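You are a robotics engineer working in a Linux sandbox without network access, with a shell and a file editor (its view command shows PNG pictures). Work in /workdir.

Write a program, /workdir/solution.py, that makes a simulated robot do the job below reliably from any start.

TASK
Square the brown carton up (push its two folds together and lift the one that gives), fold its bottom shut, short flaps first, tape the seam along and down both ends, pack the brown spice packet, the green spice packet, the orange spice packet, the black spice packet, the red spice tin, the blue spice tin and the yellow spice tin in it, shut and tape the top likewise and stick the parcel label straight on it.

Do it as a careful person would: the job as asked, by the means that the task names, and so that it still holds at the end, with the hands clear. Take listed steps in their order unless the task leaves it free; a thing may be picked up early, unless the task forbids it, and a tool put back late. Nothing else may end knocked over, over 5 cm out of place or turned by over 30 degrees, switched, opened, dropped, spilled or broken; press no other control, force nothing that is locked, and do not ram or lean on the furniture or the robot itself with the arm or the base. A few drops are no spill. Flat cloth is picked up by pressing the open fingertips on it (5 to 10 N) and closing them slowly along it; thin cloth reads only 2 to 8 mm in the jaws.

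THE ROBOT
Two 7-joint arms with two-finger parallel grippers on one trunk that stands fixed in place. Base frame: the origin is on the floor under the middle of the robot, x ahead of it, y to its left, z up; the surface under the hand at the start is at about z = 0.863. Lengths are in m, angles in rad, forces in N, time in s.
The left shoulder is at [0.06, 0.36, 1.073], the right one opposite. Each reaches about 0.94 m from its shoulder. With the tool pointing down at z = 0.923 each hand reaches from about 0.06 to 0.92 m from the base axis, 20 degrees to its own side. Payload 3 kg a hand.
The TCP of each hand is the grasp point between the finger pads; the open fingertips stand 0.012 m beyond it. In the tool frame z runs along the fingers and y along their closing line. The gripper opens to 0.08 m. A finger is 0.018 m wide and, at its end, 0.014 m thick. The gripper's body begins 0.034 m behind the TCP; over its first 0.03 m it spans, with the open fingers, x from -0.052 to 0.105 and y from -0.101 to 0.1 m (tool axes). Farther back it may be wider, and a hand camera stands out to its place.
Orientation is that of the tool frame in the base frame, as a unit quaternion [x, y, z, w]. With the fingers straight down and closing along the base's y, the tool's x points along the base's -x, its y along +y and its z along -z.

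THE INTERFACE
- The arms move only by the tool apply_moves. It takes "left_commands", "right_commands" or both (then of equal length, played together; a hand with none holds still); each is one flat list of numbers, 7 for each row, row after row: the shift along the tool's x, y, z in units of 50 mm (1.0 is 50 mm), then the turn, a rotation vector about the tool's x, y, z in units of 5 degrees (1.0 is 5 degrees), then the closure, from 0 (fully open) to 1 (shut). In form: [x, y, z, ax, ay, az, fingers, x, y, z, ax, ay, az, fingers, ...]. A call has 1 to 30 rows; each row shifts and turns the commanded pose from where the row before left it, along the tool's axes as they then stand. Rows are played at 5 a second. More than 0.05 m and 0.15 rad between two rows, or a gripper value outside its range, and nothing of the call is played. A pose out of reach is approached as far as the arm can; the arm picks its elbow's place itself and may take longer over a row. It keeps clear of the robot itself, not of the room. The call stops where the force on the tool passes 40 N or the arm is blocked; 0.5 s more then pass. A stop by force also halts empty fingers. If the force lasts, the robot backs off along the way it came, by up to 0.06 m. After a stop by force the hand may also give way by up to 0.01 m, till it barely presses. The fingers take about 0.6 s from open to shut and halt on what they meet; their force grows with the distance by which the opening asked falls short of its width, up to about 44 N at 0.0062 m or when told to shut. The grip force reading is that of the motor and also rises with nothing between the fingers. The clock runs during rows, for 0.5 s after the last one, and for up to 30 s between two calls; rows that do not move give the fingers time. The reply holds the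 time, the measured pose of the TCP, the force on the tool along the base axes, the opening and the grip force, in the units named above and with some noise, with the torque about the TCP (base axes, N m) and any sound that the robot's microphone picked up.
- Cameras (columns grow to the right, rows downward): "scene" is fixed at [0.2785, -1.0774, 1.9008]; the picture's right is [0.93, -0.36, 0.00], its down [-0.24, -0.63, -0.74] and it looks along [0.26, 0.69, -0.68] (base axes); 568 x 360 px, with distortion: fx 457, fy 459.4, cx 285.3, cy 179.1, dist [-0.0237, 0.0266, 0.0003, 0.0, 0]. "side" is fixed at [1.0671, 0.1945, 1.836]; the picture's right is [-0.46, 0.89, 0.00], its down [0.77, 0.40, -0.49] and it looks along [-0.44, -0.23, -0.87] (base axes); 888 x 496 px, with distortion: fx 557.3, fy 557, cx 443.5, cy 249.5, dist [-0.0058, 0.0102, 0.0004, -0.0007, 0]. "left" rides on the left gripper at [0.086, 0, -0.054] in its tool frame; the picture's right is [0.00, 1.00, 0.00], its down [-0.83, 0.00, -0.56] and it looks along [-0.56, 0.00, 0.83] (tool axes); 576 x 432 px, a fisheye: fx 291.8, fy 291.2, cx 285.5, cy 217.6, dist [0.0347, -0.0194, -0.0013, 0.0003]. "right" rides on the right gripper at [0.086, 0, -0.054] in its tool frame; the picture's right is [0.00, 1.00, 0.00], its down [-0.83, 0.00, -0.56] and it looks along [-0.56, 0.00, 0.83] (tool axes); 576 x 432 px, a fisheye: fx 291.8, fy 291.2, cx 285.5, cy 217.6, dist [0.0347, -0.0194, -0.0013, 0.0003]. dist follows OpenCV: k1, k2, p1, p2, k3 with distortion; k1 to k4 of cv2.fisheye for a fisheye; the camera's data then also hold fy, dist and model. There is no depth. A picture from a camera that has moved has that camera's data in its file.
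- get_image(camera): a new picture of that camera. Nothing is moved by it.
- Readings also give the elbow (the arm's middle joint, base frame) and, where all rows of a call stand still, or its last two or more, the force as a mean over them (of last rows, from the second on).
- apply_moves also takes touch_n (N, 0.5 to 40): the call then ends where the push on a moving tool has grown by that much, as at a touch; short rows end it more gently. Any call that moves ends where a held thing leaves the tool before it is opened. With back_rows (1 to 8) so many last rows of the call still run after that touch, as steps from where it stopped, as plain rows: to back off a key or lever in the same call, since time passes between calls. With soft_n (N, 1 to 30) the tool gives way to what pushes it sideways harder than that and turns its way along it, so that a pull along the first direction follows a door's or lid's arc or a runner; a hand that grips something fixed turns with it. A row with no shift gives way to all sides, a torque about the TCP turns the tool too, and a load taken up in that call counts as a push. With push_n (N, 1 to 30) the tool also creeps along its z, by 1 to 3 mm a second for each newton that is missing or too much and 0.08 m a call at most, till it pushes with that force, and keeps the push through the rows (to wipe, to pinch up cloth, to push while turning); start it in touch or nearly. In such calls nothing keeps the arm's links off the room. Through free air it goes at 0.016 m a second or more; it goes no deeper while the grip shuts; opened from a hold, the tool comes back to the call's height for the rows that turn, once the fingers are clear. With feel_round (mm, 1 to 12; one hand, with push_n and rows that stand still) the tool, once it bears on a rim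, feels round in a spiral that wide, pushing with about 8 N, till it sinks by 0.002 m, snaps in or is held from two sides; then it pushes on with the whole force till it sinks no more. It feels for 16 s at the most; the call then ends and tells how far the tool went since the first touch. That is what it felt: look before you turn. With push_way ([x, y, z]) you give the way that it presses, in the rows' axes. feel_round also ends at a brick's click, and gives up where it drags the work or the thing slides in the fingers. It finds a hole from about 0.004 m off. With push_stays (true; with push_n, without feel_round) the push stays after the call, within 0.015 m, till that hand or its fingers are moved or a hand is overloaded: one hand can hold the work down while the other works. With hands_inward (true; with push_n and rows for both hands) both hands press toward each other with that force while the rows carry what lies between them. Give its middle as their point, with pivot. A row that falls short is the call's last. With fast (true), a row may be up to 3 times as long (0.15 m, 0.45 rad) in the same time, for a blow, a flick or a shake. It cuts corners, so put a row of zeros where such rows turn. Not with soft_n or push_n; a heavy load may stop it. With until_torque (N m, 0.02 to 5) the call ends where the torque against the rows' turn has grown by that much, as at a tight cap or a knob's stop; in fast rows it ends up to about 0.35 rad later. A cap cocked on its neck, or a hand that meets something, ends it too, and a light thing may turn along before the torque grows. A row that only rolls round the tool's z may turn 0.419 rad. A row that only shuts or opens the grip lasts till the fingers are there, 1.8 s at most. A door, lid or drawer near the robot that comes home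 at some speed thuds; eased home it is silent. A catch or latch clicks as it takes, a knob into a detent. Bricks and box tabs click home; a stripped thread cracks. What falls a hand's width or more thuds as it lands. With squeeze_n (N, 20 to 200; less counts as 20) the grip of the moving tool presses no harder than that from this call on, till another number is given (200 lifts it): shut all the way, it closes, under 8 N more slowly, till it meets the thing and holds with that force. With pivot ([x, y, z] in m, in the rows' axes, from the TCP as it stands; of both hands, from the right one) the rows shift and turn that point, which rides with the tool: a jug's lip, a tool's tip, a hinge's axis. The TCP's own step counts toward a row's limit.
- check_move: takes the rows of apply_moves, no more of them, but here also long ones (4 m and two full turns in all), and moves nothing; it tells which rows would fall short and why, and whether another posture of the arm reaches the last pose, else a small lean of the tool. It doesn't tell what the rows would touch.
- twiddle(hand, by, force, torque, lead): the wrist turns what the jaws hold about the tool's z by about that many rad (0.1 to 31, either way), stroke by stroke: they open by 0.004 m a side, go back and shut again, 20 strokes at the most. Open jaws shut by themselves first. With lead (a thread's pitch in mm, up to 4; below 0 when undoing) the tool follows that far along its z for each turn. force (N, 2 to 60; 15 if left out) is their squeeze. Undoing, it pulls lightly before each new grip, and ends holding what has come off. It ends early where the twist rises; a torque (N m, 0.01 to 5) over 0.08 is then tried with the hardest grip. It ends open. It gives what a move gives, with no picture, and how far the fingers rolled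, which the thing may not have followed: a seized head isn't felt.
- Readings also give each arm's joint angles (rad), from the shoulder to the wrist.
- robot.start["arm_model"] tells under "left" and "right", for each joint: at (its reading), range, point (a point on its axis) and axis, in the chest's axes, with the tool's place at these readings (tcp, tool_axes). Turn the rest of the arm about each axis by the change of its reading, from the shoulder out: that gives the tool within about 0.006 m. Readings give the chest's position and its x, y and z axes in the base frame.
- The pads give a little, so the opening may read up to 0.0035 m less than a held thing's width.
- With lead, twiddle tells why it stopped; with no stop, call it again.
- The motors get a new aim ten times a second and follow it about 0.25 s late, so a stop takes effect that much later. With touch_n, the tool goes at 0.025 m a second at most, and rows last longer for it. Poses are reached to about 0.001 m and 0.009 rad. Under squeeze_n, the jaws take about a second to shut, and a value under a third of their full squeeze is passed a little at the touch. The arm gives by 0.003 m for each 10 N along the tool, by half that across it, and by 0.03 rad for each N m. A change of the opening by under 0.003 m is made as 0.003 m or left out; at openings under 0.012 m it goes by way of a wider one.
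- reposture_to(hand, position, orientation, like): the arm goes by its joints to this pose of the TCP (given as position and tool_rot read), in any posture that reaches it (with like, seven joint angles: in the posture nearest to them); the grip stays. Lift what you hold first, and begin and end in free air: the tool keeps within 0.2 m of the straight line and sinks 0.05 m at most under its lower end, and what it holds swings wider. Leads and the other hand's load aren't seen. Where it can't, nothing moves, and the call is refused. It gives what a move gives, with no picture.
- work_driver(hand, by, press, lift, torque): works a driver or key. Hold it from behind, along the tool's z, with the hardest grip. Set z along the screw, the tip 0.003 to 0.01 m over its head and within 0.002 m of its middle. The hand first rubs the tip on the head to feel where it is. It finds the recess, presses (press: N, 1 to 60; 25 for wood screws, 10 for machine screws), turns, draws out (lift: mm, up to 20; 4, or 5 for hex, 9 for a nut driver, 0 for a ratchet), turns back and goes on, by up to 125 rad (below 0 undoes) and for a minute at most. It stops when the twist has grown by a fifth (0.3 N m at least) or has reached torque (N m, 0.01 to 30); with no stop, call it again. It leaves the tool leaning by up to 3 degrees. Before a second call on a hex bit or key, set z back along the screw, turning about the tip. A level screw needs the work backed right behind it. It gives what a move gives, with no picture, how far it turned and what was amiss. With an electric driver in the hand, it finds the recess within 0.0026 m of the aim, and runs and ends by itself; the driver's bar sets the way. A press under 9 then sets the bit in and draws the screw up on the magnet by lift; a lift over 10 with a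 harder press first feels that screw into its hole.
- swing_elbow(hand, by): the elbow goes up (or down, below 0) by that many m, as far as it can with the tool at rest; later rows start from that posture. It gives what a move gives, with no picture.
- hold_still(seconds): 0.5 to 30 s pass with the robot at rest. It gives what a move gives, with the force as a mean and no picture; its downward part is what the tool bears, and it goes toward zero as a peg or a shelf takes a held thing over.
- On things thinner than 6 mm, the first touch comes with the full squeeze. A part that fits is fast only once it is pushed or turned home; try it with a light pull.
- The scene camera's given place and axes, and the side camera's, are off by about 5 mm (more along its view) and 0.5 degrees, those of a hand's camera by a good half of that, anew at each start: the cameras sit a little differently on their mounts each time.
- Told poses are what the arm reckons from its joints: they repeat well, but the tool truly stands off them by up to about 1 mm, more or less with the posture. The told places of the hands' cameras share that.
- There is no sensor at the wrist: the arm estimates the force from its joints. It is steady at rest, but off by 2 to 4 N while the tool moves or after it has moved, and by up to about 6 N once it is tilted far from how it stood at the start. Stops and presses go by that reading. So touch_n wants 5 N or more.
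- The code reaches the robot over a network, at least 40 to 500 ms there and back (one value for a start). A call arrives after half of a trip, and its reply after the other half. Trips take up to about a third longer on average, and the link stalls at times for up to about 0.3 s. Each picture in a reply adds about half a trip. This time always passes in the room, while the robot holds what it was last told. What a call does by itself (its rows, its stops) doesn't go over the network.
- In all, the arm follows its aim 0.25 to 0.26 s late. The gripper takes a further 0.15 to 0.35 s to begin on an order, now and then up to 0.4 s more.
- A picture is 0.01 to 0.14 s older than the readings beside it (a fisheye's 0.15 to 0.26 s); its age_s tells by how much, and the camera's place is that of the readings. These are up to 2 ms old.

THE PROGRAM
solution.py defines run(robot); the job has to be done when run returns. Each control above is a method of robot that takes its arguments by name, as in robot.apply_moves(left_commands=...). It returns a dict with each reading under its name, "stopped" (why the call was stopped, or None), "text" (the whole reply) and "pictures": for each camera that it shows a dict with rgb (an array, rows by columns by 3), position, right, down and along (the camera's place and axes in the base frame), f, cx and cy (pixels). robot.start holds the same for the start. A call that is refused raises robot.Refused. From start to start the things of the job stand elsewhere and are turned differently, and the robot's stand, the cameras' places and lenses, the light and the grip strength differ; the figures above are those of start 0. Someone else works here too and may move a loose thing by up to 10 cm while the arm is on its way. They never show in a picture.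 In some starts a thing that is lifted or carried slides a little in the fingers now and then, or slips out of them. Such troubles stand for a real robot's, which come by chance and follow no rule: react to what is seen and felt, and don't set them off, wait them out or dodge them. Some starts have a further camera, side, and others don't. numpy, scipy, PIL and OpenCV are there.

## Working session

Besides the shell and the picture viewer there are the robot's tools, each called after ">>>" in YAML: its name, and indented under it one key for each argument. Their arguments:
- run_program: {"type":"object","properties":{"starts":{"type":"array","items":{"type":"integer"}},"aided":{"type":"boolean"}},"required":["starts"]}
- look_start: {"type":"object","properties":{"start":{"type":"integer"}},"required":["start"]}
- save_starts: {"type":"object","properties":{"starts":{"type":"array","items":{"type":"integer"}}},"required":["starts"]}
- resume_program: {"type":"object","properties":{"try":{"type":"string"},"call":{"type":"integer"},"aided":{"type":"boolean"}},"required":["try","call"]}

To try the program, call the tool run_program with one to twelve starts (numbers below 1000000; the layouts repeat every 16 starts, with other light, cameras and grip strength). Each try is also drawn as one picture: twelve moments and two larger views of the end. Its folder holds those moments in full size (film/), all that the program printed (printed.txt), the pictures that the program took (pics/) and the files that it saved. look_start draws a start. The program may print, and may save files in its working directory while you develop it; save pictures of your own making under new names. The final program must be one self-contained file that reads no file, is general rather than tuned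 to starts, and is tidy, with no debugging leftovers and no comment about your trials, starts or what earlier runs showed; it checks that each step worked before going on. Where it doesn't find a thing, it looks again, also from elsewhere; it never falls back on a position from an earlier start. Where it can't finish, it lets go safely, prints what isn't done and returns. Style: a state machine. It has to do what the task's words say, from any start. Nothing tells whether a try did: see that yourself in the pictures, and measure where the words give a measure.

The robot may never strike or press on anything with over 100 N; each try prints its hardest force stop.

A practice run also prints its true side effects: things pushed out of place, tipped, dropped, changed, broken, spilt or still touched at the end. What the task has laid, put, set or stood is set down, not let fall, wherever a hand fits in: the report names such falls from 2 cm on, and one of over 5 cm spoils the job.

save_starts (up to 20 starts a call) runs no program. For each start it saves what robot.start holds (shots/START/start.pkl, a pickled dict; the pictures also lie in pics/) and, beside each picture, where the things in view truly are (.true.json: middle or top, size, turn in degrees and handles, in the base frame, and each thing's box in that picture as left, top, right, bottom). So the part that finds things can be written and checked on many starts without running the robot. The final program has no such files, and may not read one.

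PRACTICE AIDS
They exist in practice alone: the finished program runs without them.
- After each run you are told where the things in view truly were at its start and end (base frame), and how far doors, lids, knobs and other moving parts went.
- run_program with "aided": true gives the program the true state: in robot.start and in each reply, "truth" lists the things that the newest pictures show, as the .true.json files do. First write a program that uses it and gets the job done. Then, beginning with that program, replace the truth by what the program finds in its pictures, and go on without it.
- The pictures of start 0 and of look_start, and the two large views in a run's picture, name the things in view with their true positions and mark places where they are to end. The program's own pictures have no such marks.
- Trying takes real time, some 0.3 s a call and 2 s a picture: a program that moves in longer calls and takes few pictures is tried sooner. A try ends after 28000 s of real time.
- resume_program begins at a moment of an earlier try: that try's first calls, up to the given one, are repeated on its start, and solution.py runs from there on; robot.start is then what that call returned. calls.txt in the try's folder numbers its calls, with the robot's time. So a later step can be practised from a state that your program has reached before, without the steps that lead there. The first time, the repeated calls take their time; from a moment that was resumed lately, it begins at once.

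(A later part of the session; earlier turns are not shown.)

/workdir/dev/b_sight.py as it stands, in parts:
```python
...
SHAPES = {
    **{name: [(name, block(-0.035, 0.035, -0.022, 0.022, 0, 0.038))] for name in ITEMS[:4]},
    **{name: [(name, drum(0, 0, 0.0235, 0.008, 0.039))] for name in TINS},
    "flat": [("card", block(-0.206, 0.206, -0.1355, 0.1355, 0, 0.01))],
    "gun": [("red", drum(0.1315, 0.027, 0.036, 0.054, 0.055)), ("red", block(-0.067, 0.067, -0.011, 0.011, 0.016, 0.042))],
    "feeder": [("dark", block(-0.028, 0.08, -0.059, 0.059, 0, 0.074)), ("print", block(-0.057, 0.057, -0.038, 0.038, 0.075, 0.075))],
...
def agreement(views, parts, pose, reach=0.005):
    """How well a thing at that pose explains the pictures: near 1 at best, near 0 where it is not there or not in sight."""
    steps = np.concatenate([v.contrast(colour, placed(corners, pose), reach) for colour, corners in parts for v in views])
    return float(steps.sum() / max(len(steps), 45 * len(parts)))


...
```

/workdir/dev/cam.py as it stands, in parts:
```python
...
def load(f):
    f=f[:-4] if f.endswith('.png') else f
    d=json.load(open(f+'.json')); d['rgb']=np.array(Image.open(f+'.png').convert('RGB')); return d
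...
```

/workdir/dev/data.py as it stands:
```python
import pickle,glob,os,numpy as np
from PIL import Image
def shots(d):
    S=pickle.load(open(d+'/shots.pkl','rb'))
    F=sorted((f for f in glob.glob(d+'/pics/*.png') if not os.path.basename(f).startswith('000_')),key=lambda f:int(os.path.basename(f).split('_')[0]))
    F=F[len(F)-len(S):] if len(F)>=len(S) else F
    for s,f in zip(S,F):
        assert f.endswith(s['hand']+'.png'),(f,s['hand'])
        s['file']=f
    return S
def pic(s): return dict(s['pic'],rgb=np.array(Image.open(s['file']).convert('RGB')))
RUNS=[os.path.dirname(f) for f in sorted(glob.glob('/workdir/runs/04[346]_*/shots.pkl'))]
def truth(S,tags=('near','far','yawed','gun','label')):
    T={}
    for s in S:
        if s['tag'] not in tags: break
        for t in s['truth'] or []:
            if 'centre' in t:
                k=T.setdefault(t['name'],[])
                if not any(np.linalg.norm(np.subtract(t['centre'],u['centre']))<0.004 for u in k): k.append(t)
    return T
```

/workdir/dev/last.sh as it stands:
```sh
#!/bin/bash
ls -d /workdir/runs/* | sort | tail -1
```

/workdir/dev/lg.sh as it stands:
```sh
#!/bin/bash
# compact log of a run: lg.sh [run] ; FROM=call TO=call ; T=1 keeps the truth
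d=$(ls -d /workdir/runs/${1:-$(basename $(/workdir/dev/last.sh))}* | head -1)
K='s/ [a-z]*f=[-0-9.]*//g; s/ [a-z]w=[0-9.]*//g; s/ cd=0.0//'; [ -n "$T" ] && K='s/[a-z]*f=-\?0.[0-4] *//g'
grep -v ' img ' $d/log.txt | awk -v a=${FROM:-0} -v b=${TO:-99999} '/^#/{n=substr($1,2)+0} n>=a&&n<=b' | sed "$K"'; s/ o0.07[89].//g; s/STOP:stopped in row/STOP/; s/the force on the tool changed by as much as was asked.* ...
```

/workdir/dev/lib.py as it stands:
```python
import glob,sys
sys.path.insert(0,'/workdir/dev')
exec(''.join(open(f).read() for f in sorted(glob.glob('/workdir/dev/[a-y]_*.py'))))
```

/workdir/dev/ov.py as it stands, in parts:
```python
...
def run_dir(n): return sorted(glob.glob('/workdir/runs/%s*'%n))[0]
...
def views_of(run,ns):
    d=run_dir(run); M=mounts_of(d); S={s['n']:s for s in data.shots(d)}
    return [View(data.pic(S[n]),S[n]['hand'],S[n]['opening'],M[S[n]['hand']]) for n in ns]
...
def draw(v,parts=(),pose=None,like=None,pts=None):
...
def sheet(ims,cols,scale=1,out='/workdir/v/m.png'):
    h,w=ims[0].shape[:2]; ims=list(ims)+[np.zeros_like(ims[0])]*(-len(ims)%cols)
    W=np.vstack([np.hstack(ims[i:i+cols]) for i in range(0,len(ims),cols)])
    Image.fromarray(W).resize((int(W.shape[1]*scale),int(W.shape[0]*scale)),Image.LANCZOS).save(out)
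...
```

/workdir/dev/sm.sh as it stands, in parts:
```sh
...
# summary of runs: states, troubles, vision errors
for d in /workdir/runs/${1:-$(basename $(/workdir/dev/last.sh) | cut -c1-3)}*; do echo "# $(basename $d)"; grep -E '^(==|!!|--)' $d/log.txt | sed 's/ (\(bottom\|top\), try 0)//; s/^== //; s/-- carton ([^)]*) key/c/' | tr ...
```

>>> run_program:
  starts: [16,19,24,21,30,27,17,22]
  aided: true

```text
start 16: the program ran to its end; ended at 964 s after 429 calls; force stops 0; side effects: none; picture: runs/072_start16/film.png
truly, at the start (base frame, m): brown carton middle [0.641, -0.033, 0.865], turned -95.0 degrees; spice packet middle [0.612, 0.194, 0.882], turned -136.0 degrees; brown carton inside top [0.596, -0.029, 0.951], turned -95.0 degrees; spice packet middle [0.784, 0.318, 0.882], turned 28.0 degrees; spice packet middle [0.709, 0.173, 0.882], turned -159.0 degrees; spice packet middle [0.617, 0.358, 0.882], turned 15.0 degrees; spice tin middle [0.496, 0.38, 0.882], turned 55.0 degrees; spice tin middle [0.414, 0.138, 0.882], turned 64.0 degrees; spice tin middle [0.442, 0.253, 0.882], turned -59.0 degrees; parcel label middle [0.662, -0.548, 0.938], turned -79.0 degrees; brown carton back wall middle [0.626, -0.202, 0.875], turned to 178.0 degrees (shut 90.0, open 0.0); brown carton back bottom flap middle [0.532, -0.194, 0.875], turned to 0.0 degrees (shut 90.0, open 0.0); brown carton back top flap middle [0.719, -0.21, 0.875], turned to 0.0 degrees (shut 90.0, open 0.0); brown carton right wall middle [0.623, -0.237, 0.868], turned to 2.0 degrees (shut 90.0, open 0.0); brown carton left wall middle [0.644, 0.002, 0.872], turned to 2.0 degrees (shut 90.0, open 0.0); brown carton front bottom flap middle [0.547, -0.025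, 0.865], turned to 0.0 degrees (shut 90.0, open 0.0)
truly, at the end (base frame, m): brown carton middle [0.533, -0.069, 0.915], turned 176.0 degrees; spice packet middle [0.632, 0.054, 0.889], turned -79.0 degrees; brown carton inside top [0.54, 0.018, 0.871], turned 176.0 degrees; spice packet middle [0.451, 0.071, 0.889], turned 77.0 degrees; spice packet middle [0.496, 0.062, 0.889], turned -103.0 degrees; spice packet middle [0.556, 0.055, 0.887], turned 85.0 degrees; spice tin middle [0.631, -0.015, 0.89], turned 7.0 degrees; spice tin middle [0.448, -0.005, 0.89], turned 45.0 degrees; spice tin middle [0.539, -0.011, 0.886], turned -98.0 degrees; parcel label middle [0.536, -0.023, 0.968], turned -95.0 degrees; brown carton back top flap middle [0.543, 0.062, 0.966], turned to 90.2 degrees (shut 90.0, open 0.0); brown carton right top flap middle [0.461, 0.024, 0.962], turned to 90.0 degrees (shut 90.0, open 0.0); brown carton back wall middle [0.546, 0.105, 0.915], turned to 90.2 degrees (shut 90.0, open 0.0); brown carton front top flap middle [0.537, -0.025, 0.966], turned to 90.2 degrees (shut 90.0, open 0.0); brown carton left top flap middle [0.618, 0.012, 0.962], turned to 90.0 degrees (shut 90.0, open 0.0); brown carton right wall middle [0.418, 0.027, 0.915], turned to 89.8 degrees (shut 90.0, open 0.0)
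truly, parts that move: brown carton back wall turns from 90 (shut) to 0 (open) degrees: 178 at the start, 90 to 178 on the way, 90.2 at the end; brown carton back bottom flap turns from 90 (shut) to 0 (open) degrees: 0 at the start, -0.2 to 90.3 on the way, 90 at the end; brown carton back top flap turns from 90 (shut) to 0 (open) degrees: 0 at the start, 0 to 90.3 on the way, 90.2 at the end; brown carton right wall turns from 90 (shut) to 0 (open) degrees: 2 at the start, 2 to 131.4 on the way, 89.8 at the end; brown carton left wall turns from 90 (shut) to 0 (open) degrees: 2 at the start, 2 to 131.4 on the way, 89.8 at the end; brown carton front bottom flap turns from 90 (shut) to 0 (open) degrees: 0 at the start, 0 to 90.3 on the way, 90 at the end; brown carton right bottom flap turns from 90 (shut) to 0 (open) degrees: -0 at the start, -1.6 to 118.4 on the way, 89.8 at the end; brown carton right top flap turns from 90 (shut) to 0 (open) degrees: -0 at the start, -0.5 to 123 on the way, 90 at the end
tape: the held thing has slipped out

start 19: the program ran to its end; ended at 1383 s after 613 calls; force stops 0; side effects: none; picture: runs/072_start19/film.png
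truly, at the start (base frame, m): brown carton middle [0.559, -0.065, 0.865], turned -160.0 degrees; spice packet middle [0.725, 0.085, 0.882], turned -144.0 degrees; brown carton inside top [0.544, -0.023, 0.951], turned -160.0 degrees; spice packet middle [0.529, 0.157, 0.882], turned -87.0 degrees; spice packet middle [0.482, 0.28, 0.882], turned 118.0 degrees; spice packet middle [0.761, 0.348, 0.882], turned 143.0 degrees; spice tin middle [0.496, 0.448, 0.882], turned -153.0 degrees; spice tin middle [0.625, 0.27, 0.882], turned -81.0 degrees; spice tin middle [0.645, 0.346, 0.882], turned 117.0 degrees; parcel label middle [0.698, -0.514, 0.938], turned -82.0 degrees; brown carton left top flap middle [0.623, -0.137, 0.872], turned to 0.0 degrees (shut 90.0, open 0.0); brown carton front top flap middle [0.592, -0.153, 0.865], turned to 0.0 degrees (shut 90.0, open 0.0); brown carton left wall middle [0.592, -0.053, 0.872], turned to 2.0 degrees (shut 90.0, open 0.0); brown carton back top flap middle [0.432, -0.211, 0.875], turned to 0.0 degrees (shut 90.0, open 0.0); red tape gun middle [0.606, -0.338, 0.892], turned 11.0 degrees; brown carton back wall middle [0.4, -0.123, 0.875], turned to 178.0 degrees (shut 90.0, open 0.0)
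truly, at the end (base frame, m): brown carton middle [0.537, -0.07, 0.915], turned 176.0 degrees; brown carton inside top [0.543, 0.017, 0.871], turned 176.0 degrees; spice packet middle [0.453, 0.07, 0.889], turned 78.0 degrees; spice packet middle [0.499, 0.066, 0.889], turned 79.0 degrees; spice packet middle [0.561, 0.057, 0.887], turned -94.0 degrees; spice tin middle [0.635, -0.018, 0.89], turned 142.0 degrees; spice tin middle [0.543, -0.009, 0.886], turned 65.0 degrees; parcel label middle [0.538, -0.022, 0.968], turned -94.0 degrees; brown carton back top flap middle [0.545, 0.061, 0.966], turned to 90.2 degrees (shut 90.0, open 0.0); brown carton front top flap middle [0.54, -0.027, 0.966], turned to 90.2 degrees (shut 90.0, open 0.0); brown carton right top flap middle [0.464, 0.023, 0.962], turned to 90.0 degrees (shut 90.0, open 0.0); brown carton back wall middle [0.548, 0.104, 0.915], turned to 90.5 degrees (shut 90.0, open 0.0); brown carton left top flap middle [0.621, 0.011, 0.962], turned to 90.0 degrees (shut 90.0, open 0.0); red tape gun middle [0.604, -0.305, 0.892], turned 36.0 degrees; brown carton right wall middle [0.421, 0.026, 0.915], turned to 89.5 degrees (shut 90.0, open 0.0)
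truly, parts that move: brown carton left top flap turns from 90 (shut) to 0 (open) degrees: 0 at the start, -1.5 to 116.5 on the way, 90 at the end; brown carton front top flap turns from 90 (shut) to 0 (open) degrees: 0 at the start, 0 to 90.3 on the way, 90.2 at the end; brown carton left wall turns from 90 (shut) to 0 (open) degrees: 2 at the start, 2 to 131.4 on the way, 89.5 at the end; brown carton back top flap turns from 90 (shut) to 0 (open) degrees: 0 at the start, 0 to 90.3 on the way, 90.2 at the end; brown carton back wall turns from 90 (shut) to 0 (open) degrees: 178 at the start, 90.3 to 178 on the way, 90.5 at the end; brown carton right top flap turns from 90 (shut) to 0 (open) degrees: -0 at the start, -0.2 to 120.9 on the way, 90 at the end; brown carton right wall turns from 90 (shut) to 0 (open) degrees: 2 at the start, 2 to 131.4 on the way, 89.5 at the end; brown carton left bottom flap turns from 90 (shut) to 0 (open) degrees: 0 at the start, -0.3 to 119.2 on the way, 89.7 at the end
clear: the held thing has slipped out
pack: the held thing has slipped out
tape: the held thing has slipped out
tape: the held thing has slipped out

start 24: the program ran to its end; ended at 379 s after 170 calls; force stops 0; side effects: none; picture: runs/072_start24/film.png
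truly, at the start (base frame, m): brown carton middle [0.622, -0.019, 0.865], turned -53.0 degrees; spice packet middle [0.685, 0.235, 0.882], turned 6.0 degrees; brown carton inside top [0.586, -0.046, 0.951], turned -53.0 degrees; spice packet middle [0.69, 0.411, 0.882], turned -150.0 degrees; spice packet middle [0.789, 0.151, 0.882], turned -61.0 degrees; spice packet middle [0.727, 0.323, 0.882], turned 95.0 degrees; spice tin middle [0.596, 0.255, 0.882], turned -120.0 degrees; spice tin middle [0.511, 0.193, 0.882], turned -50.0 degrees; spice tin middle [0.554, 0.352, 0.882], turned 173.0 degrees; parcel label middle [0.694, -0.57, 0.938], turned -87.0 degrees; brown carton back bottom flap middle [0.648, -0.211, 0.875], turned to 0.0 degrees (shut 90.0, open 0.0); brown carton right bottom flap middle [0.672, -0.237, 0.868], turned to -0.0 degrees (shut 90.0, open 0.0); brown carton back wall middle [0.724, -0.155, 0.875], turned to 178.0 degrees (shut 90.0, open 0.0); brown carton front bottom flap middle [0.547, -0.075, 0.865], turned to 0.0 degrees (shut 90.0, open 0.0); red tape gun middle [0.667, -0.405, 0.892], turned 6.0 degrees; brown carton left bottom flap middle [0.529, -0.045, 0.872], turned to 0.0 degrees (shut 90.0, open 0.0)
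truly, at the end (base frame, m): brown carton middle [0.533, -0.067, 0.999], turned -3.0 degrees; spice packet middle [0.47, 0.289, 0.882], turned 45.0 degrees; brown carton inside top [0.538, 0.02, 1.044], turned -3.0 degrees; spice packet middle [0.69, 0.411, 0.882], turned -150.0 degrees; spice packet middle [0.789, 0.151, 0.882], turned -61.0 degrees; spice packet middle [0.727, 0.323, 0.882], turned 95.0 degrees; spice tin middle [0.596, 0.255, 0.882], turned -120.0 degrees; spice tin middle [0.39, 0.188, 0.882], turned -38.0 degrees; spice tin middle [0.554, 0.352, 0.882], turned 173.0 degrees; parcel label middle [0.693, -0.57, 0.938], turned -87.0 degrees; red tape gun middle [0.632, -0.458, 0.89], turned 57.0 degrees; label feeder middle [0.719, -0.568, 0.9], turned -87.0 degrees; brown carton back bottom flap middle [0.541, 0.074, 1.079], turned to 48.3 degrees (shut 90.0, open 0.0); brown carton left bottom flap middle [0.459, 0.024, 1.048], turned to 87.6 degrees (shut 90.0, open 0.0); brown carton back wall middle [0.543, 0.106, 0.999], turned to 90.3 degrees (shut 90.0, open 0.0); brown carton front bottom flap middle [0.535, -0.033, 1.077], turned to 52.2 degrees (shut 90.0, open 0.0)
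truly, parts that move: brown carton back bottom flap turns from 90 (shut) to 0 (open) degrees: 0 at the start, -0.7 to 88.8 on the way, 48.3 at the end; brown carton right bottom flap turns from 90 (shut) to 0 (open) degrees: -0 at the start, -1.8 to 119.3 on the way, 87.4 at the end; brown carton back wall turns from 90 (shut) to 0 (open) degrees: 178 at the start, 48.5 to 178 on the way, 90.3 at the end; brown carton front bottom flap turns from 90 (shut) to 0 (open) degrees: 0 at the start, 0 to 89.7 on the way, 52.2 at the end; brown carton left bottom flap turns from 90 (shut) to 0 (open) degrees: 0 at the start, -1.1 to 118.8 on the way, 87.6 at the end; brown carton left top flap turns from 90 (shut) to 0 (open) degrees: 0 at the start, 0 to 0 on the way, -0 at the end; brown carton front top flap turns from 90 (shut) to 0 (open) degrees: 0 at the start, 0 to 0 on the way, 0 at the end; brown carton left wall turns from 90 (shut) to 0 (open) degrees: 2 at the start, 2 to 131.5 on the way, 89.7 at the end
tape: the held thing has slipped out
tape: not where it was: gun
tape: not where it was: gun
tape: not where it was: gun
tape: not where it was: gun
Not done: the step 'tape' (bottom, 0 items packed) and all that follows it.

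start 21: the program ran to its end; ended at 1067 s after 426 calls; force stops 0; side effects: none; picture: runs/072_start21/film.png
truly, at the start (base frame, m): spice packet middle [0.539, 0.234, 0.882], turned -160.0 degrees; brown carton inside top [0.536, 0.034, 0.951], turned 174.0 degrees; spice packet middle [0.582, 0.367, 0.882], turned -21.0 degrees; spice packet middle [0.8, 0.203, 0.882], turned -88.0 degrees; spice packet middle [0.773, 0.385, 0.882], turned 91.0 degrees; spice tin middle [0.456, 0.321, 0.882], turned -41.0 degrees; spice tin middle [0.442, 0.208, 0.882], turned -125.0 degrees; spice tin middle [0.651, 0.256, 0.882], turned 77.0 degrees; parcel label middle [0.687, -0.543, 0.938], turned -96.0 degrees; brown carton left wall middle [0.567, -0.014, 0.872], turned to 2.0 degrees (shut 90.0, open 0.0); brown carton left top flap middle [0.558, -0.103, 0.872], turned to 0.0 degrees (shut 90.0, open 0.0); brown carton front top flap middle [0.522, -0.104, 0.865], turned to 0.0 degrees (shut 90.0, open 0.0); brown carton left bottom flap middle [0.576, 0.076, 0.872], turned to 0.0 degrees (shut 90.0, open 0.0); brown carton front bottom flap middle [0.541, 0.083, 0.865], turned to 0.0 degrees (shut 90.0, open 0.0); brown carton back wall middle [0.363, 0.007, 0.875], turned to 178.0 degrees (shut 90.0, open 0.0); brown carton back top flap middle [0.353, -0.086, 0.875], turned to 0.0 degrees (shut 90.0, open 0.0)
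truly, at the end (base frame, m): brown carton middle [0.532, -0.068, 0.915], turned 176.0 degrees; spice packet middle [0.629, 0.057, 0.889], turned -78.0 degrees; brown carton inside top [0.538, 0.018, 0.871], turned 176.0 degrees; spice packet middle [0.449, 0.07, 0.889], turned 75.0 degrees; spice packet middle [0.494, 0.064, 0.889], turned 75.0 degrees; spice packet middle [0.554, 0.057, 0.887], turned -95.0 degrees; spice tin middle [0.628, -0.013, 0.89], turned -83.0 degrees; spice tin middle [0.445, -0.003, 0.89], turned -150.0 degrees; spice tin middle [0.537, -0.01, 0.886], turned 32.0 degrees; parcel label middle [0.53, -0.022, 0.968], turned -94.0 degrees; brown carton back top flap middle [0.54, 0.062, 0.966], turned to 90.2 degrees (shut 90.0, open 0.0); brown carton front top flap middle [0.535, -0.025, 0.966], turned to 90.2 degrees (shut 90.0, open 0.0); brown carton right top flap middle [0.459, 0.024, 0.962], turned to 90.0 degrees (shut 90.0, open 0.0); brown carton back wall middle [0.543, 0.105, 0.915], turned to 90.4 degrees (shut 90.0, open 0.0); brown carton left top flap middle [0.616, 0.013, 0.962], turned to 90.0 degrees (shut 90.0, open 0.0); brown carton right wall middle [0.416, 0.027, 0.915], turned to 89.6 degrees (shut 90.0, open 0.0)
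truly, parts that move: brown carton left wall turns from 90 (shut) to 0 (open) degrees: 2 at the start, 2 to 131.3 on the way, 89.6 at the end; brown carton left top flap turns from 90 (shut) to 0 (open) degrees: 0 at the start, -1.5 to 119.6 on the way, 90 at the end; brown carton front top flap turns from 90 (shut) to 0 (open) degrees: 0 at the start, 0 to 90.3 on the way, 90.2 at the end; brown carton left bottom flap turns from 90 (shut) to 0 (open) degrees: 0 at the start, -0.5 to 119.2 on the way, 89.7 at the end; brown carton front bottom flap turns from 90 (shut) to 0 (open) degrees: 0 at the start, 0 to 90.3 on the way, 90 at the end; brown carton back wall turns from 90 (shut) to 0 (open) degrees: 178 at the start, 90.4 to 178 on the way, 90.4 at the end; brown carton back top flap turns from 90 (shut) to 0 (open) degrees: 0 at the start, 0 to 90.3 on the way, 90.2 at the end; brown carton back bottom flap turns from 90 (shut) to 0 (open) degrees: 0 at the start, -0.1 to 90.3 on the way, 90 at the end

start 30: the program ran to its end; ended at 397 s after 167 calls; force stops 0; side effects: parcel gun is still touched; picture: runs/072_start30/film.png
truly, at the start (base frame, m): brown carton middle [0.636, -0.056, 0.865], turned -80.0 degrees; spice packet middle [0.773, 0.138, 0.882], turned 167.0 degrees; brown carton inside top [0.593, -0.064, 0.951], turned -80.0 degrees; spice packet middle [0.828, 0.215, 0.882], turned 14.0 degrees; spice packet middle [0.415, 0.107, 0.882], turned 137.0 degrees; spice packet middle [0.704, 0.316, 0.882], turned -113.0 degrees; spice tin middle [0.676, 0.222, 0.882], turned -61.0 degrees; spice tin middle [0.581, 0.179, 0.882], turned -94.0 degrees; spice tin middle [0.561, 0.303, 0.882], turned -105.0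 degrees; parcel label middle [0.676, -0.613, 0.938], turned -89.0 degrees; brown carton back bottom flap middle [0.574, -0.24, 0.875], turned to 0.0 degrees (shut 90.0, open 0.0); brown carton front bottom flap middle [0.544, -0.072, 0.865], turned to 0.0 degrees (shut 90.0, open 0.0); brown carton left bottom flap middle [0.542, -0.037, 0.872], turned to 0.0 degrees (shut 90.0, open 0.0); brown carton back wall middle [0.666, -0.223, 0.875], turned to 178.0 degrees (shut 90.0, open 0.0); brown carton left wall middle [0.63, -0.022, 0.872], turned to 2.0 degrees (shut 90.0, open 0.0); brown carton left top flap middle [0.719, -0.006, 0.872], turned to 0.0 degrees (shut 90.0, open 0.0)
truly, at the end (base frame, m): brown carton middle [0.526, -0.067, 0.999], turned -2.0 degrees; spice packet middle [0.773, 0.138, 0.882], turned 167.0 degrees; brown carton inside top [0.529, 0.02, 1.044], turned -2.0 degrees; spice packet middle [0.828, 0.215, 0.882], turned 14.0 degrees; spice packet middle [0.365, 0.164, 0.882], turned -135.0 degrees; spice packet middle [0.704, 0.316, 0.882], turned -113.0 degrees; spice tin middle [0.676, 0.222, 0.882], turned -61.0 degrees; spice tin middle [0.507, 0.225, 0.882], turned -108.0 degrees; spice tin middle [0.561, 0.303, 0.882], turned -105.0 degrees; parcel label middle [0.676, -0.613, 0.938], turned -89.0 degrees; red tape gun middle [0.485, -0.223, 1.198], turned -14.0 degrees; brown carton front bottom flap middle [0.528, -0.024, 1.05], turned to 90.3 degrees (shut 90.0, open 0.0); brown carton left bottom flap middle [0.451, 0.021, 1.046], turned to 90.0 degrees (shut 90.0, open 0.0); brown carton left wall middle [0.408, 0.023, 0.999], turned to 89.1 degrees (shut 90.0, open 0.0); brown carton right bottom flap middle [0.609,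 0.018, 1.046], turned to 90.0 degrees (shut 90.0, open 0.0); brown carton back bottom flap middle [0.533, 0.063, 1.05], turned to 90.3 degrees (shut 90.0, open 0.0)
truly, parts that move: brown carton back bottom flap turns from 90 (shut) to 0 (open) degrees: 0 at the start, -0.7 to 90.3 on the way, 90.3 at the end; brown carton front bottom flap turns from 90 (shut) to 0 (open) degrees: 0 at the start, 0 to 90.3 on the way, 90.3 at the end; brown carton left bottom flap turns from 90 (shut) to 0 (open) degrees: 0 at the start, -0.9 to 112.7 on the way, 90 at the end; brown carton back wall turns from 90 (shut) to 0 (open) degrees: 178 at the start, 48.3 to 178 on the way, 90.9 at the end; brown carton left wall turns from 90 (shut) to 0 (open) degrees: 2 at the start, 2 to 131.7 on the way, 89.1 at the end; brown carton left top flap turns from 90 (shut) to 0 (open) degrees: 0 at the start, 0 to 0 on the way, 0 at the end; brown carton back top flap turns from 90 (shut) to 0 (open) degrees: 0 at the start, 0 to 0.1 on the way, 0.1 at the end; brown carton right bottom flap turns from 90 (shut) to 0 (open) degrees: -0 at the start, -0.7 to 126.5 on the way, 90 at the end
tape: a pose was out of reach
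tape: a pose was out of reach
tape: a pose was out of reach
tape: a pose was out of reach
tape: a pose was out of reach
Not done: the step 'tape' (bottom, 0 items packed) and all that follows it.

start 27: the program ran to its end; ended at 679 s after 293 calls; force stops 0; side effects: none; picture: runs/072_start27/film.png
truly, at the start (base frame, m): spice packet middle [0.882, 0.293, 0.882], turned -171.0 degrees; brown carton inside top [0.554, 0.046, 0.951], turned -109.0 degrees; spice packet middle [0.487, 0.441, 0.882], turned -3.0 degrees; spice packet middle [0.762, 0.311, 0.882], turned -59.0 degrees; spice packet middle [0.601, 0.336, 0.882], turned 151.0 degrees; spice tin middle [0.557, 0.252, 0.882], turned -176.0 degrees; spice tin middle [0.495, 0.345, 0.882], turned 33.0 degrees; spice tin middle [0.672, 0.216, 0.882], turned -134.0 degrees; parcel label middle [0.68, -0.49, 0.938], turned -106.0 degrees; brown carton back wall middle [0.541, -0.129, 0.875], turned to 178.0 degrees (shut 90.0, open 0.0); brown carton back bottom flap middle [0.452, -0.099, 0.875], turned to 0.0 degrees (shut 90.0, open 0.0); brown carton right wall middle [0.529, -0.163, 0.868], turned to 2.0 degrees (shut 90.0, open 0.0); brown carton right bottom flap middle [0.444, -0.133, 0.868], turned to -0.0 degrees (shut 90.0, open 0.0); brown carton back top flap middle [0.63, -0.159, 0.875], turned to 0.0 degrees (shut 90.0, open 0.0); brown carton right top flap middle [0.615, -0.191, 0.868], turned to -0.0 degrees (shut 90.0, open 0.0); brown carton front bottom flap middle [0.507, 0.062, 0.865], turned to 0.0 degrees (shut 90.0, open 0.0)
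truly, at the end (base frame, m): brown carton middle [0.471, -0.123, 0.915], turned 143.0 degrees; spice packet middle [0.62, -0.076, 0.889], turned -113.0 degrees; brown carton inside top [0.523, -0.054, 0.871], turned 143.0 degrees; spice packet middle [0.475, 0.036, 0.889], turned 43.0 degrees; spice packet middle [0.507, 0.006, 0.889], turned 43.0 degrees; spice packet middle [0.601, 0.336, 0.882], turned 151.0 degrees; spice tin middle [0.557, 0.252, 0.882], turned -176.0 degrees; spice tin middle [0.495, 0.345, 0.882], turned 33.0 degrees; spice tin middle [0.605, 0.452, 0.882], turned -127.0 degrees; parcel label middle [0.68, -0.49, 0.938], turned -106.0 degrees; brown carton back top flap middle [0.575, 0.015, 1.009], turned to 1.4 degrees (shut 90.0, open 0.0); brown carton front top flap middle [0.47, -0.123, 1.009], turned to -1.0 degrees (shut 90.0, open 0.0); brown carton left top flap middle [0.621, -0.128, 1.005], turned to -1.5 degrees (shut 90.0, open 0.0); brown carton right top flap middle [0.426, 0.02, 1.005], turned to 0.2 degrees (shut 90.0, open 0.0); brown carton back wall middle [0.576, 0.016, 0.915], turned to 90.1 degrees (shut 90.0, open 0.0); brown carton right wall middle [0.426, 0.02, 0.915], turned to 89.9 degrees (shut 90.0, open 0.0)
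truly, parts that move: brown carton back wall turns from 90 (shut) to 0 (open) degrees: 178 at the start, 89.9 to 178 on the way, 90.1 at the end; brown carton back bottom flap turns from 90 (shut) to 0 (open) degrees: 0 at the start, -1.4 to 90.3 on the way, 90.1 at the end; brown carton right wall turns from 90 (shut) to 0 (open) degrees: 2 at the start, 2 to 131 on the way, 89.9 at the end; brown carton right bottom flap turns from 90 (shut) to 0 (open) degrees: -0 at the start, -1.7 to 120.2 on the way, 89.9 at the end; brown carton back top flap turns from 90 (shut) to 0 (open) degrees: 0 at the start, 0 to 1.5 on the way, 1.4 at the end; brown carton right top flap turns from 90 (shut) to 0 (open) degrees: -0 at the start, -0 to 1.2 on the way, 0.2 at the end; brown carton front bottom flap turns from 90 (shut) to 0 (open) degrees: 0 at the start, 0 to 90.3 on the way, 90.1 at the end; brown carton left bottom flap turns from 90 (shut) to 0 (open) degrees: 0 at the start, -0.9 to 120 on the way, 89.9 at the end
pack: not where it was: black
pack: not where it was: black
pack: not where it was: black
pack: not where it was: black
pack: not where it was: black
Not done: the step 'pack' (top, 3 items packed) and all that follows it.

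start 17: the program ran to its end; ended at 1188 s after 449 calls; force stops 1, the hardest at 40 N; side effects: none; picture: runs/072_start17/film.png
truly, at the start (base frame, m): brown carton middle [0.629, -0.116, 0.865], turned -58.0 degrees; spice packet middle [0.874, 0.287, 0.882], turned -166.0 degrees; brown carton inside top [0.591, -0.14, 0.951], turned -58.0 degrees; spice packet middle [0.425, 0.051, 0.882], turned 24.0 degrees; spice packet middle [0.657, 0.184, 0.882], turned -171.0 degrees; spice packet middle [0.781, 0.154, 0.882], turned -98.0 degrees; spice tin middle [0.608, 0.086, 0.882], turned -100.0 degrees; spice tin middle [0.618, 0.306, 0.882], turned 50.0 degrees; spice tin middle [0.467, 0.267, 0.882], turned -22.0 degrees; parcel label middle [0.767, -0.65, 0.938], turned -81.0 degrees; brown carton left bottom flap middle [0.534, -0.134, 0.872], turned to 0.0 degrees (shut 90.0, open 0.0); brown carton front bottom flap middle [0.549, -0.166, 0.865], turned to 0.0 degrees (shut 90.0, open 0.0); brown carton back bottom flap middle [0.639, -0.31, 0.875], turned to 0.0 degrees (shut 90.0, open 0.0); brown carton left wall middle [0.61, -0.087, 0.872], turned to 2.0 degrees (shut 90.0, open 0.0); brown carton right bottom flap middle [0.661, -0.338, 0.868], turned to -0.0 degrees (shut 90.0, open 0.0); brown carton back wall middle [0.719, -0.261, 0.875], turned to 178.0 degrees (shut 90.0, open 0.0)
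truly, at the end (base frame, m): brown carton middle [0.531, -0.069, 0.915], turned 175.0 degrees; spice packet middle [0.628, 0.054, 0.889], turned 106.0 degrees; brown carton inside top [0.539, 0.017, 0.871], turned 175.0 degrees; spice packet middle [0.449, 0.067, 0.889], turned -105.0 degrees; spice packet middle [0.493, 0.061, 0.889], turned -105.0 degrees; spice packet middle [0.555, 0.053, 0.887], turned 85.0 degrees; spice tin middle [0.626, -0.017, 0.89], turned -128.0 degrees; spice tin middle [0.446, -0.003, 0.89], turned -8.0 degrees; spice tin middle [0.538, -0.01, 0.886], turned -57.0 degrees; parcel label middle [0.531, -0.022, 0.968], turned -95.0 degrees; brown carton back top flap middle [0.54, 0.061, 0.966], turned to 90.2 degrees (shut 90.0, open 0.0); brown carton front top flap middle [0.535, -0.026, 0.966], turned to 90.2 degrees (shut 90.0, open 0.0); brown carton right top flap middle [0.459, 0.025, 0.962], turned to 90.0 degrees (shut 90.0, open 0.0); brown carton back wall middle [0.544, 0.104, 0.915], turned to 91.2 degrees (shut 90.0, open 0.0); brown carton left top flap middle [0.616, 0.009, 0.962], turned to 90.0 degrees (shut 90.0, open 0.0); brown carton right wall middle [0.416, 0.028, 0.915], turned to 88.8 degrees (shut 90.0, open 0.0)
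truly, parts that move: brown carton left bottom flap turns from 90 (shut) to 0 (open) degrees: 0 at the start, -0.6 to 119.9 on the way, 89.7 at the end; brown carton front bottom flap turns from 90 (shut) to 0 (open) degrees: 0 at the start, 0 to 90.3 on the way, 90 at the end; brown carton back bottom flap turns from 90 (shut) to 0 (open) degrees: 0 at the start, -0.9 to 90.3 on the way, 90 at the end; brown carton left wall turns from 90 (shut) to 0 (open) degrees: 2 at the start, 2 to 131.6 on the way, 88.8 at the end; brown carton right bottom flap turns from 90 (shut) to 0 (open) degrees: -0 at the start, -2.1 to 115.6 on the way, 89.7 at the end; brown carton back wall turns from 90 (shut) to 0 (open) degrees: 178 at the start, 48.4 to 178 on the way, 91.2 at the end; brown carton right top flap turns from 90 (shut) to 0 (open) degrees: -0 at the start, -0.3 to 118.4 on the way, 90 at the end; brown carton back top flap turns from 90 (shut) to 0 (open) degrees: 0 at the start, 0 to 90.3 on the way, 90.2 at the end
flip: stopped in row 10 (right hand): the force on the tool passed its limit at 40 N (the readings are from after the stop); the commanded pose is now the measured one
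pack: not where it was: blue

start 22: the program ran to its end; ended at 1381 s after 627 calls; force stops 1, the hardest at 40 N; side effects: none; picture: runs/072_start22/film.png
truly, at the start (base frame, m): brown carton middle [0.635, -0.093, 0.865], turned -168.0 degrees; spice packet middle [0.708, 0.224, 0.882], turned -28.0 degrees; brown carton inside top [0.626, -0.049, 0.951], turned -168.0 degrees; spice packet middle [0.566, 0.284, 0.882], turned 103.0 degrees; spice packet middle [0.859, 0.293, 0.882], turned -109.0 degrees; spice packet middle [0.709, 0.306, 0.882], turned -5.0 degrees; spice tin middle [0.523, 0.146, 0.882], turned 130.0 degrees; spice tin middle [0.701, 0.403, 0.882], turned -22.0 degrees; spice tin middle [0.463, 0.252, 0.882], turned -148.0 degrees; parcel label middle [0.7, -0.567, 0.938], turned -86.0 degrees; brown carton left top flap middle [0.688, -0.173, 0.872], turned to 0.0 degrees (shut 90.0, open 0.0); brown carton front top flap middle [0.655, -0.185, 0.865], turned to 0.0 degrees (shut 90.0, open 0.0); brown carton left wall middle [0.67, -0.085, 0.872], turned to 2.0 degrees (shut 90.0, open 0.0); brown carton back top flap middle [0.489, -0.22, 0.875], turned to 0.0 degrees (shut 90.0, open 0.0); brown carton back wall middle [0.469, -0.128, 0.875], turned to 178.0 degrees (shut 90.0, open 0.0); brown carton left bottom flap middle [0.651, 0.003, 0.872], turned to 0.0 degrees (shut 90.0, open 0.0)
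truly, at the end (base frame, m): brown carton middle [0.53, -0.068, 0.915], turned 175.0 degrees; spice packet middle [0.628, 0.056, 0.889], turned 102.0 degrees; brown carton inside top [0.537, 0.018, 0.871], turned 175.0 degrees; spice packet middle [0.448, 0.072, 0.889], turned 75.0 degrees; spice packet middle [0.491, 0.063, 0.889], turned 75.0 degrees; spice packet middle [0.554, 0.056, 0.887], turned 86.0 degrees; spice tin middle [0.625, -0.019, 0.89], turned 97.0 degrees; spice tin middle [0.444, 0.0, 0.89], turned -83.0 degrees; spice tin middle [0.535, -0.01, 0.886], turned 179.0 degrees; parcel label middle [0.531, -0.021, 0.968], turned -95.0 degrees; brown carton back top flap middle [0.539, 0.062, 0.966], turned to 90.2 degrees (shut 90.0, open 0.0); brown carton front top flap middle [0.533, -0.025, 0.966], turned to 90.2 degrees (shut 90.0, open 0.0); brown carton right top flap middle [0.458, 0.025, 0.962], turned to 90.0 degrees (shut 90.0, open 0.0); brown carton back wall middle [0.543, 0.105, 0.915], turned to 90.4 degrees (shut 90.0, open 0.0); brown carton left top flap middle [0.615, 0.012, 0.962], turned to 90.0 degrees (shut 90.0, open 0.0)
truly, parts that move: brown carton left top flap turns from 90 (shut) to 0 (open) degrees: 0 at the start, -1.5 to 118.3 on the way, 90 at the end; brown carton front top flap turns from 90 (shut) to 0 (open) degrees: 0 at the start, 0 to 90.3 on the way, 90.2 at the end; brown carton left wall turns from 90 (shut) to 0 (open) degrees: 2 at the start, 2 to 131.2 on the way, 89.6 at the end; brown carton back top flap turns from 90 (shut) to 0 (open) degrees: 0 at the start, 0 to 90.3 on the way, 90.2 at the end; brown carton back wall turns from 90 (shut) to 0 (open) degrees: 178 at the start, 90.2 to 178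 on the way, 90.4 at the end; brown carton left bottom flap turns from 90 (shut) to 0 (open) degrees: 0 at the start, -0.9 to 119.1 on the way, 89.7 at the end; brown carton front bottom flap turns from 90 (shut) to 0 (open) degrees: 0 at the start, 0 to 90.3 on the way, 90 at the end; brown carton back bottom flap turns from 90 (shut) to 0 (open) degrees: 0 at the start, -0.3 to 90.3 on the way, 90 at the end
clear: not where it was: red
label: stopped in row 2 (right hand): the force on the tool passed its limit at 40 N (the readings are from after the stop); the commanded pose is now the measured one
```

```bash
cd /workdir
for s in 16 19 24 30 27 17 22 21; do echo "# $s"; grep -E '^(!!|-- tape|== (tape|label|flip|tidy|end))' runs/072_start$s/log.txt | sed 's/, try / /; s/^== //' | cut -c1-70 | tr '\n' ';' ; echo; done
```

```text
# 16
tape (bottom 0) @97;-- tape 18 21 22 23 33 30 30 29 30 31 32 32 31 31 30 35;flip (bottom 0) @144;tape (top 0) @321;!! tape: the held thing has slipped out;tape (top 1) @335;-- tape 11 12 20 18 33 27 28 30 30 31 31 30 31 31 29 30;label (top 0) @388;tidy (top 0) @418;end @429;
# 19
!! clear: the held thing has slipped out;tape (bottom 0) @225;-- tape 11 11 21 17 38 31 32 32 33 34 35 35 35 34 31 37;flip (bottom 0) @264;!! pack: the held thing has slipped out;tape (top 0) @480;!! tape: the held thing has slipped out;tape (top 1) @517;!! tape: the held thing has slipped out;tape (top 2) @538;-- tape 11 12 16 15 34 30 31 32 33 34 33 34 34 34 34 37;label (top 0) @583;tidy (top 0) @613;end @613;
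# 24
tape (bottom 0) @97;!! tape: the held thing has slipped out;tape (bottom 1) @111;!! tape: not where it was: gun;tape (bottom 2) @125;!! tape: not where it was: gun;tape (bottom 3) @140;!! tape: not where it was: gun;tape (bottom 4) @155;!! tape: not where it was: gun;end @170;
# 30
tape (bottom 0) @97;!! tape: a pose was out of reach;tape (bottom 1) @143;!! tape: a pose was out of reach;tape (bottom 2) @149;!! tape: a pose was out of reach;tape (bottom 3) @155;!! tape: a pose was out of reach;tape (bottom 4) @161;!! tape: a pose was out of reach;end @167;
# 27
tape (bottom 0) @97;-- tape 9 11 19 18 36 29 30 30 31 32 32 33 33 31 29 32;flip (bottom 0) @135;!! pack: not where it was: black;!! pack: not where it was: black;!! pack: not where it was: black;!! pack: not where it was: black;!! pack: not where it was: black;end @293;
# 17
tape (bottom 0) @129;-- tape 23 23 25 25 34 29 30 30 30 31 32 32 33 34 33 34;flip (bottom 0) @168;!! flip: stopped in row 10 (right hand): the force on the tool passed ;flip (bottom 1) @182;!! pack: not where it was: blue;tape (top 0) @380;-- tape 15 17 20 19 35 28 29 30 31 31 31 32 32 33 33 33;label (top 0) @419;tidy (top 0) @449;end @449;
# 22
!! clear: not where it was: red;tape (bottom 0) @320;-- tape 10 11 21 19 34 30 30 30 31 32 33 33 33 32 31 32;flip (bottom 0) @361;tape (top 0) @540;-- tape 10 11 16 16 28 27 28 29 31 31 31 32 32 32 30 29;label (top 0) @579;!! label: stopped in row 2 (right hand): the force on the tool passed ;label (top 1) @590;tidy (top 0) @627;end @627;
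# 21
tape (bottom 0) @142;-- tape 19 22 25 24 35 29 29 30 31 32 32 33 34 35 35 35;flip (bottom 0) @181;tape (top 0) @359;-- tape 16 18 21 20 30 24 26 28 30 31 31 32 33 34 34 34;label (top 0) @396;tidy (top 0) @426;end @426;
```

```bash
cd /workdir && FROM=104 TO=126 W=200 dev/lg.sh 072_start24; echo; FROM=330 TO=338 W=200 dev/lg.sh 072_start16;  echo; FROM=511 TO=519 W=200 dev/lg.sh 072_start19; FROM=532 TO=540 W=200 dev/lg.sh 072_start19
```

```text
#104  t264 R(0.6463,-0.4218,0.8879) F(-2.3,2.3,-0.7) o0.0277 C(0.533,-0.067,0.999) y-3 t90  
#105  t266 R(0.6468,-0.4220,0.8879) F(-1.1,2.4,-0.1) o0.0220 C(0.533,-0.067,0.999) y-3 t90  
#106  t269 R(0.6459,-0.4220,1.0744) F(1.1,0.6,0.2) o0.0000 C(0.533,-0.067,0.999) y-3 t90 STOP 10 (right hand): the held thing left the tool; the commanded pose is now the measured one 
!! tape: the held thing has slipped out
#108  t272 L(0.5292,0.2244,1.3488) F(1.8,-1.0,-0.5) C(0.533,-0.067,0.999) y-3 t90  
#109  t274 R(0.6361,-0.4229,1.1131) F(0.8,1.1,0.1) o0.0148 C(0.533,-0.067,0.999) y-3 t90  
#110  t275 L(0.5298,0.2249,1.3490) F(1.6,-1.4,1.1) C(0.533,-0.067,0.999) y-3 t90  
#111  t276 R(0.6363,-0.4232,1.1433) F(-0.6,0.8,-1.1) o0.0148 C(0.533,-0.067,0.999) y-3 t90  
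== tape (bottom, try 1) @111
#112  t280 L(0.5304,0.2101,1.3129) F(0.8,-0.2,1.6) R(0.5296,-0.2095,1.3126) F(0.1,-0.3,-1.1) o0.0802 C(0.533,-0.067,0.999) y-3 t90  
-- carton (0.538,0.022,176.478,-0.147) key 50 err(1,2,-0.5)
#115  t284 R(0.4664,-0.2802,1.2533) F(1.4,1.4,0.1) o0.0802 C(0.533,-0.067,0.999) y-3 t90  
#117  t287 R(0.6616,-0.4007,1.2304) F(0.6,-0.2,-0.9) o0.0802 C(0.533,-0.067,0.999) y-3 t90  
#119  t294 R(0.6001,-0.4705,1.0377) F(-0.2,2.4,0.7) o0.0502 C(0.533,-0.067,0.999) y-3 t90  
.. gun moved (1,1,-0) score 0.23
!! tape: not where it was: gun
#122  t297 L(0.5301,0.2250,1.3492) F(1.3,-0.4,-0.6) C(0.533,-0.067,0.999) y-3 t90  
#123  t299 R(0.5946,-0.4781,1.0772) F(0.5,0.8,-1.4) o0.0650 C(0.533,-0.067,0.999) y-3 t90  
#124  t300 L(0.5300,0.2251,1.3495) F(1.0,-0.6,0.5) C(0.533,-0.067,0.999) y-3 t90  
#125  t301 R(0.5945,-0.4781,1.1434) F(-1.1,0.9,-2.1) o0.0650 C(0.533,-0.067,0.999) y-3 t90  
== tape (bottom, try 2) @125
#126  t304 L(0.5296,0.2094,1.3117) F(1.3,0.3,1.3) R(0.5295,-0.2106,1.3131) F(0.0,2.4,0.1) o0.0802 C(0.533,-0.067,0.999) y-3 t90  
-- carton (0.538,0.022,176.702,-0.321) key 50 err(1,2,-0.3)

#330  t750 R(0.6931,-0.3644,1.0457) F(-0.2,1.7,0.6) o0.0000 C(0.535,-0.068,0.915) y176 t90 STOP 9 (right hand): the held thing left the tool; the commanded pose is now the measured one 
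!! tape: the held thing has slipped out
#332  t752 L(0.5308,0.2238,1.3489) F(-0.5,0.6,-1.8) o0.0801 C(0.535,-0.068,0.915) y176 t90  
#333  t754 R(0.6841,-0.3652,1.0840) F(1.3,0.7,0.7) o0.0151 C(0.535,-0.068,0.915) y176 t90  
#334  t755 L(0.5305,0.2236,1.3491) F(-0.5,1.0,-1.0) o0.0801 C(0.535,-0.068,0.915) y176 t90  
#335  t756 R(0.6841,-0.3651,1.1429) F(1.3,1.7,0.6) o0.0151 C(0.535,-0.068,0.915) y176 t90  
== tape (top, try 1) @335
#336  t760 L(0.5296,0.2093,1.3124) F(-0.7,0.2,-0.8) o0.0801 R(0.5299,-0.2111,1.3122) F(-0.3,1.6,2.1) o0.0801 C(0.535,-0.068,0.915) y176 t90  
-- carton (0.541,0.020,175.968,-0.005) key 50 err(-0,1,-0.0)

#511  t1161 R(0.4513,-0.1990,1.2507) F(3.4,-1.5,-3.2) o0.0221 C(0.536,-0.069,0.915) y176 t90  
#512  t1164 R(0.4993,-0.3276,1.2015) F(0.3,-0.5,1.1) o0.0000 C(0.536,-0.069,0.915) y176 t90 STOP 14 (right hand): the held thing left the tool; the commanded pose is now the measured one heard: thud
!! tape: the held thing has slipped out
#514  t1166 L(0.5270,0.2207,1.1206) F(0.3,-0.2,1.2) C(0.536,-0.069,0.915) y176 t90  
#515  t1169 R(0.4905,-0.3299,1.2401) F(1.4,-1.7,0.5) o0.0150 C(0.536,-0.069,0.915) y176 t90  
#516  t1170 L(0.5265,0.2208,1.1424) F(0.2,0.5,-0.4) C(0.536,-0.069,0.915) y176 t90  
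#517  t1170 R(0.4905,-0.3299,1.2404) F(1.9,-1.8,0.6) o0.0150 C(0.536,-0.069,0.915) y176 t90  
== tape (top, try 1) @517
#518  t1174 L(0.5294,0.2101,1.3120) F(1.0,1.1,0.8) R(0.5300,-0.2106,1.3119) F(1.1,-1.1,0.9) C(0.536,-0.069,0.915) y176 t90  
-- carton (0.543,0.018,176.007,0.515) key 90 err(0,-0,0.0)
#532  t1197 R(0.5859,-0.3101,0.8872) F(0.7,-4.2,1.4) o0.0221 C(0.536,-0.069,0.915) y176 t90  
#533  t1199 R(0.5868,-0.3105,1.0103) F(1.5,-2.4,0.4) o0.0000 C(0.536,-0.069,0.915) y176 t90 STOP 7 (right hand): the held thing left the tool; the commanded pose is now the measured one 
!! tape: the held thing has slipped out
#535  t1201 L(0.5292,0.2253,1.3488) F(-0.1,0.0,0.2) C(0.536,-0.069,0.915) y176 t90  
#536  t1204 R(0.5789,-0.3166,1.0492) F(1.3,-2.0,-0.7) o0.0150 C(0.536,-0.069,0.915) y176 t90  
#537  t1204 L(0.5291,0.2253,1.3488) F(0.0,0.1,0.1) C(0.536,-0.069,0.915) y176 t90  
#538  t1206 R(0.5785,-0.3162,1.1431) F(1.6,-1.9,0.3) o0.0150 C(0.536,-0.069,0.915) y176 t90  
== tape (top, try 2) @538
#539  t1208 L(0.5308,0.2103,1.3121) F(0.9,0.6,0.6) R(0.5290,-0.2106,1.3121) F(1.8,-1.1,-0.7) C(0.536,-0.069,0.915) y176 t90  
-- carton (0.543,0.018,175.967,0.322) key 90 err(1,-0,-0.0)
```

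```bash
cd /workdir && cat > v/t13.py <<'E'
exec(open('/workdir/dev/ov.py').read())
S=pickle.load(open(run_dir('072_start24')+'/states.pkl','rb'))
pose=S[-1]['at']['gun']; print(pose,[s['at']['gun'] for s in S if s['state']=='tape'])
vs=views_of('072_start24',[116,118,120])
print([agreement([v],SHAPES['gun'],pose) for v in vs])
sheet([draw(v,SHAPES['gun'],pose) for v in vs]+[draw(vs[2],like='red')],2,0.9)
E
python3 v/t13.py; grep -h "gun moved" runs/072*/log.txt | awk '{print $NF}' | tr '\n' ' '
```

```text
[ 0.57232276 -0.51350631 57.28210305] [array([ 0.57414056, -0.42989293,  5.78390147]), array([ 0.57442119, -0.42912543,  5.57592955]), array([ 0.57250151, -0.51386396, 57.3119305 ]), array([ 0.57255067, -0.51373537, 56.82053002]), array([ 0.57232276, -0.51350631, 57.28210305])]
[0.19291120767593384, 0.19915050268173218, 0.20151828229427338]
0.84 0.84 0.82 0.84 0.81 0.84 0.84 0.81 0.83 0.85 0.85 0.84 0.84 0.86 0.86 0.86 0.86 0.86 0.83 0.86 0.83 0.86 0.84 0.85 0.83 0.85 0.85 0.85 0.85 0.86 0.84 0.23 0.23 0.22 0.23 0.86 0.87 0.86 0.85 0.85 
```

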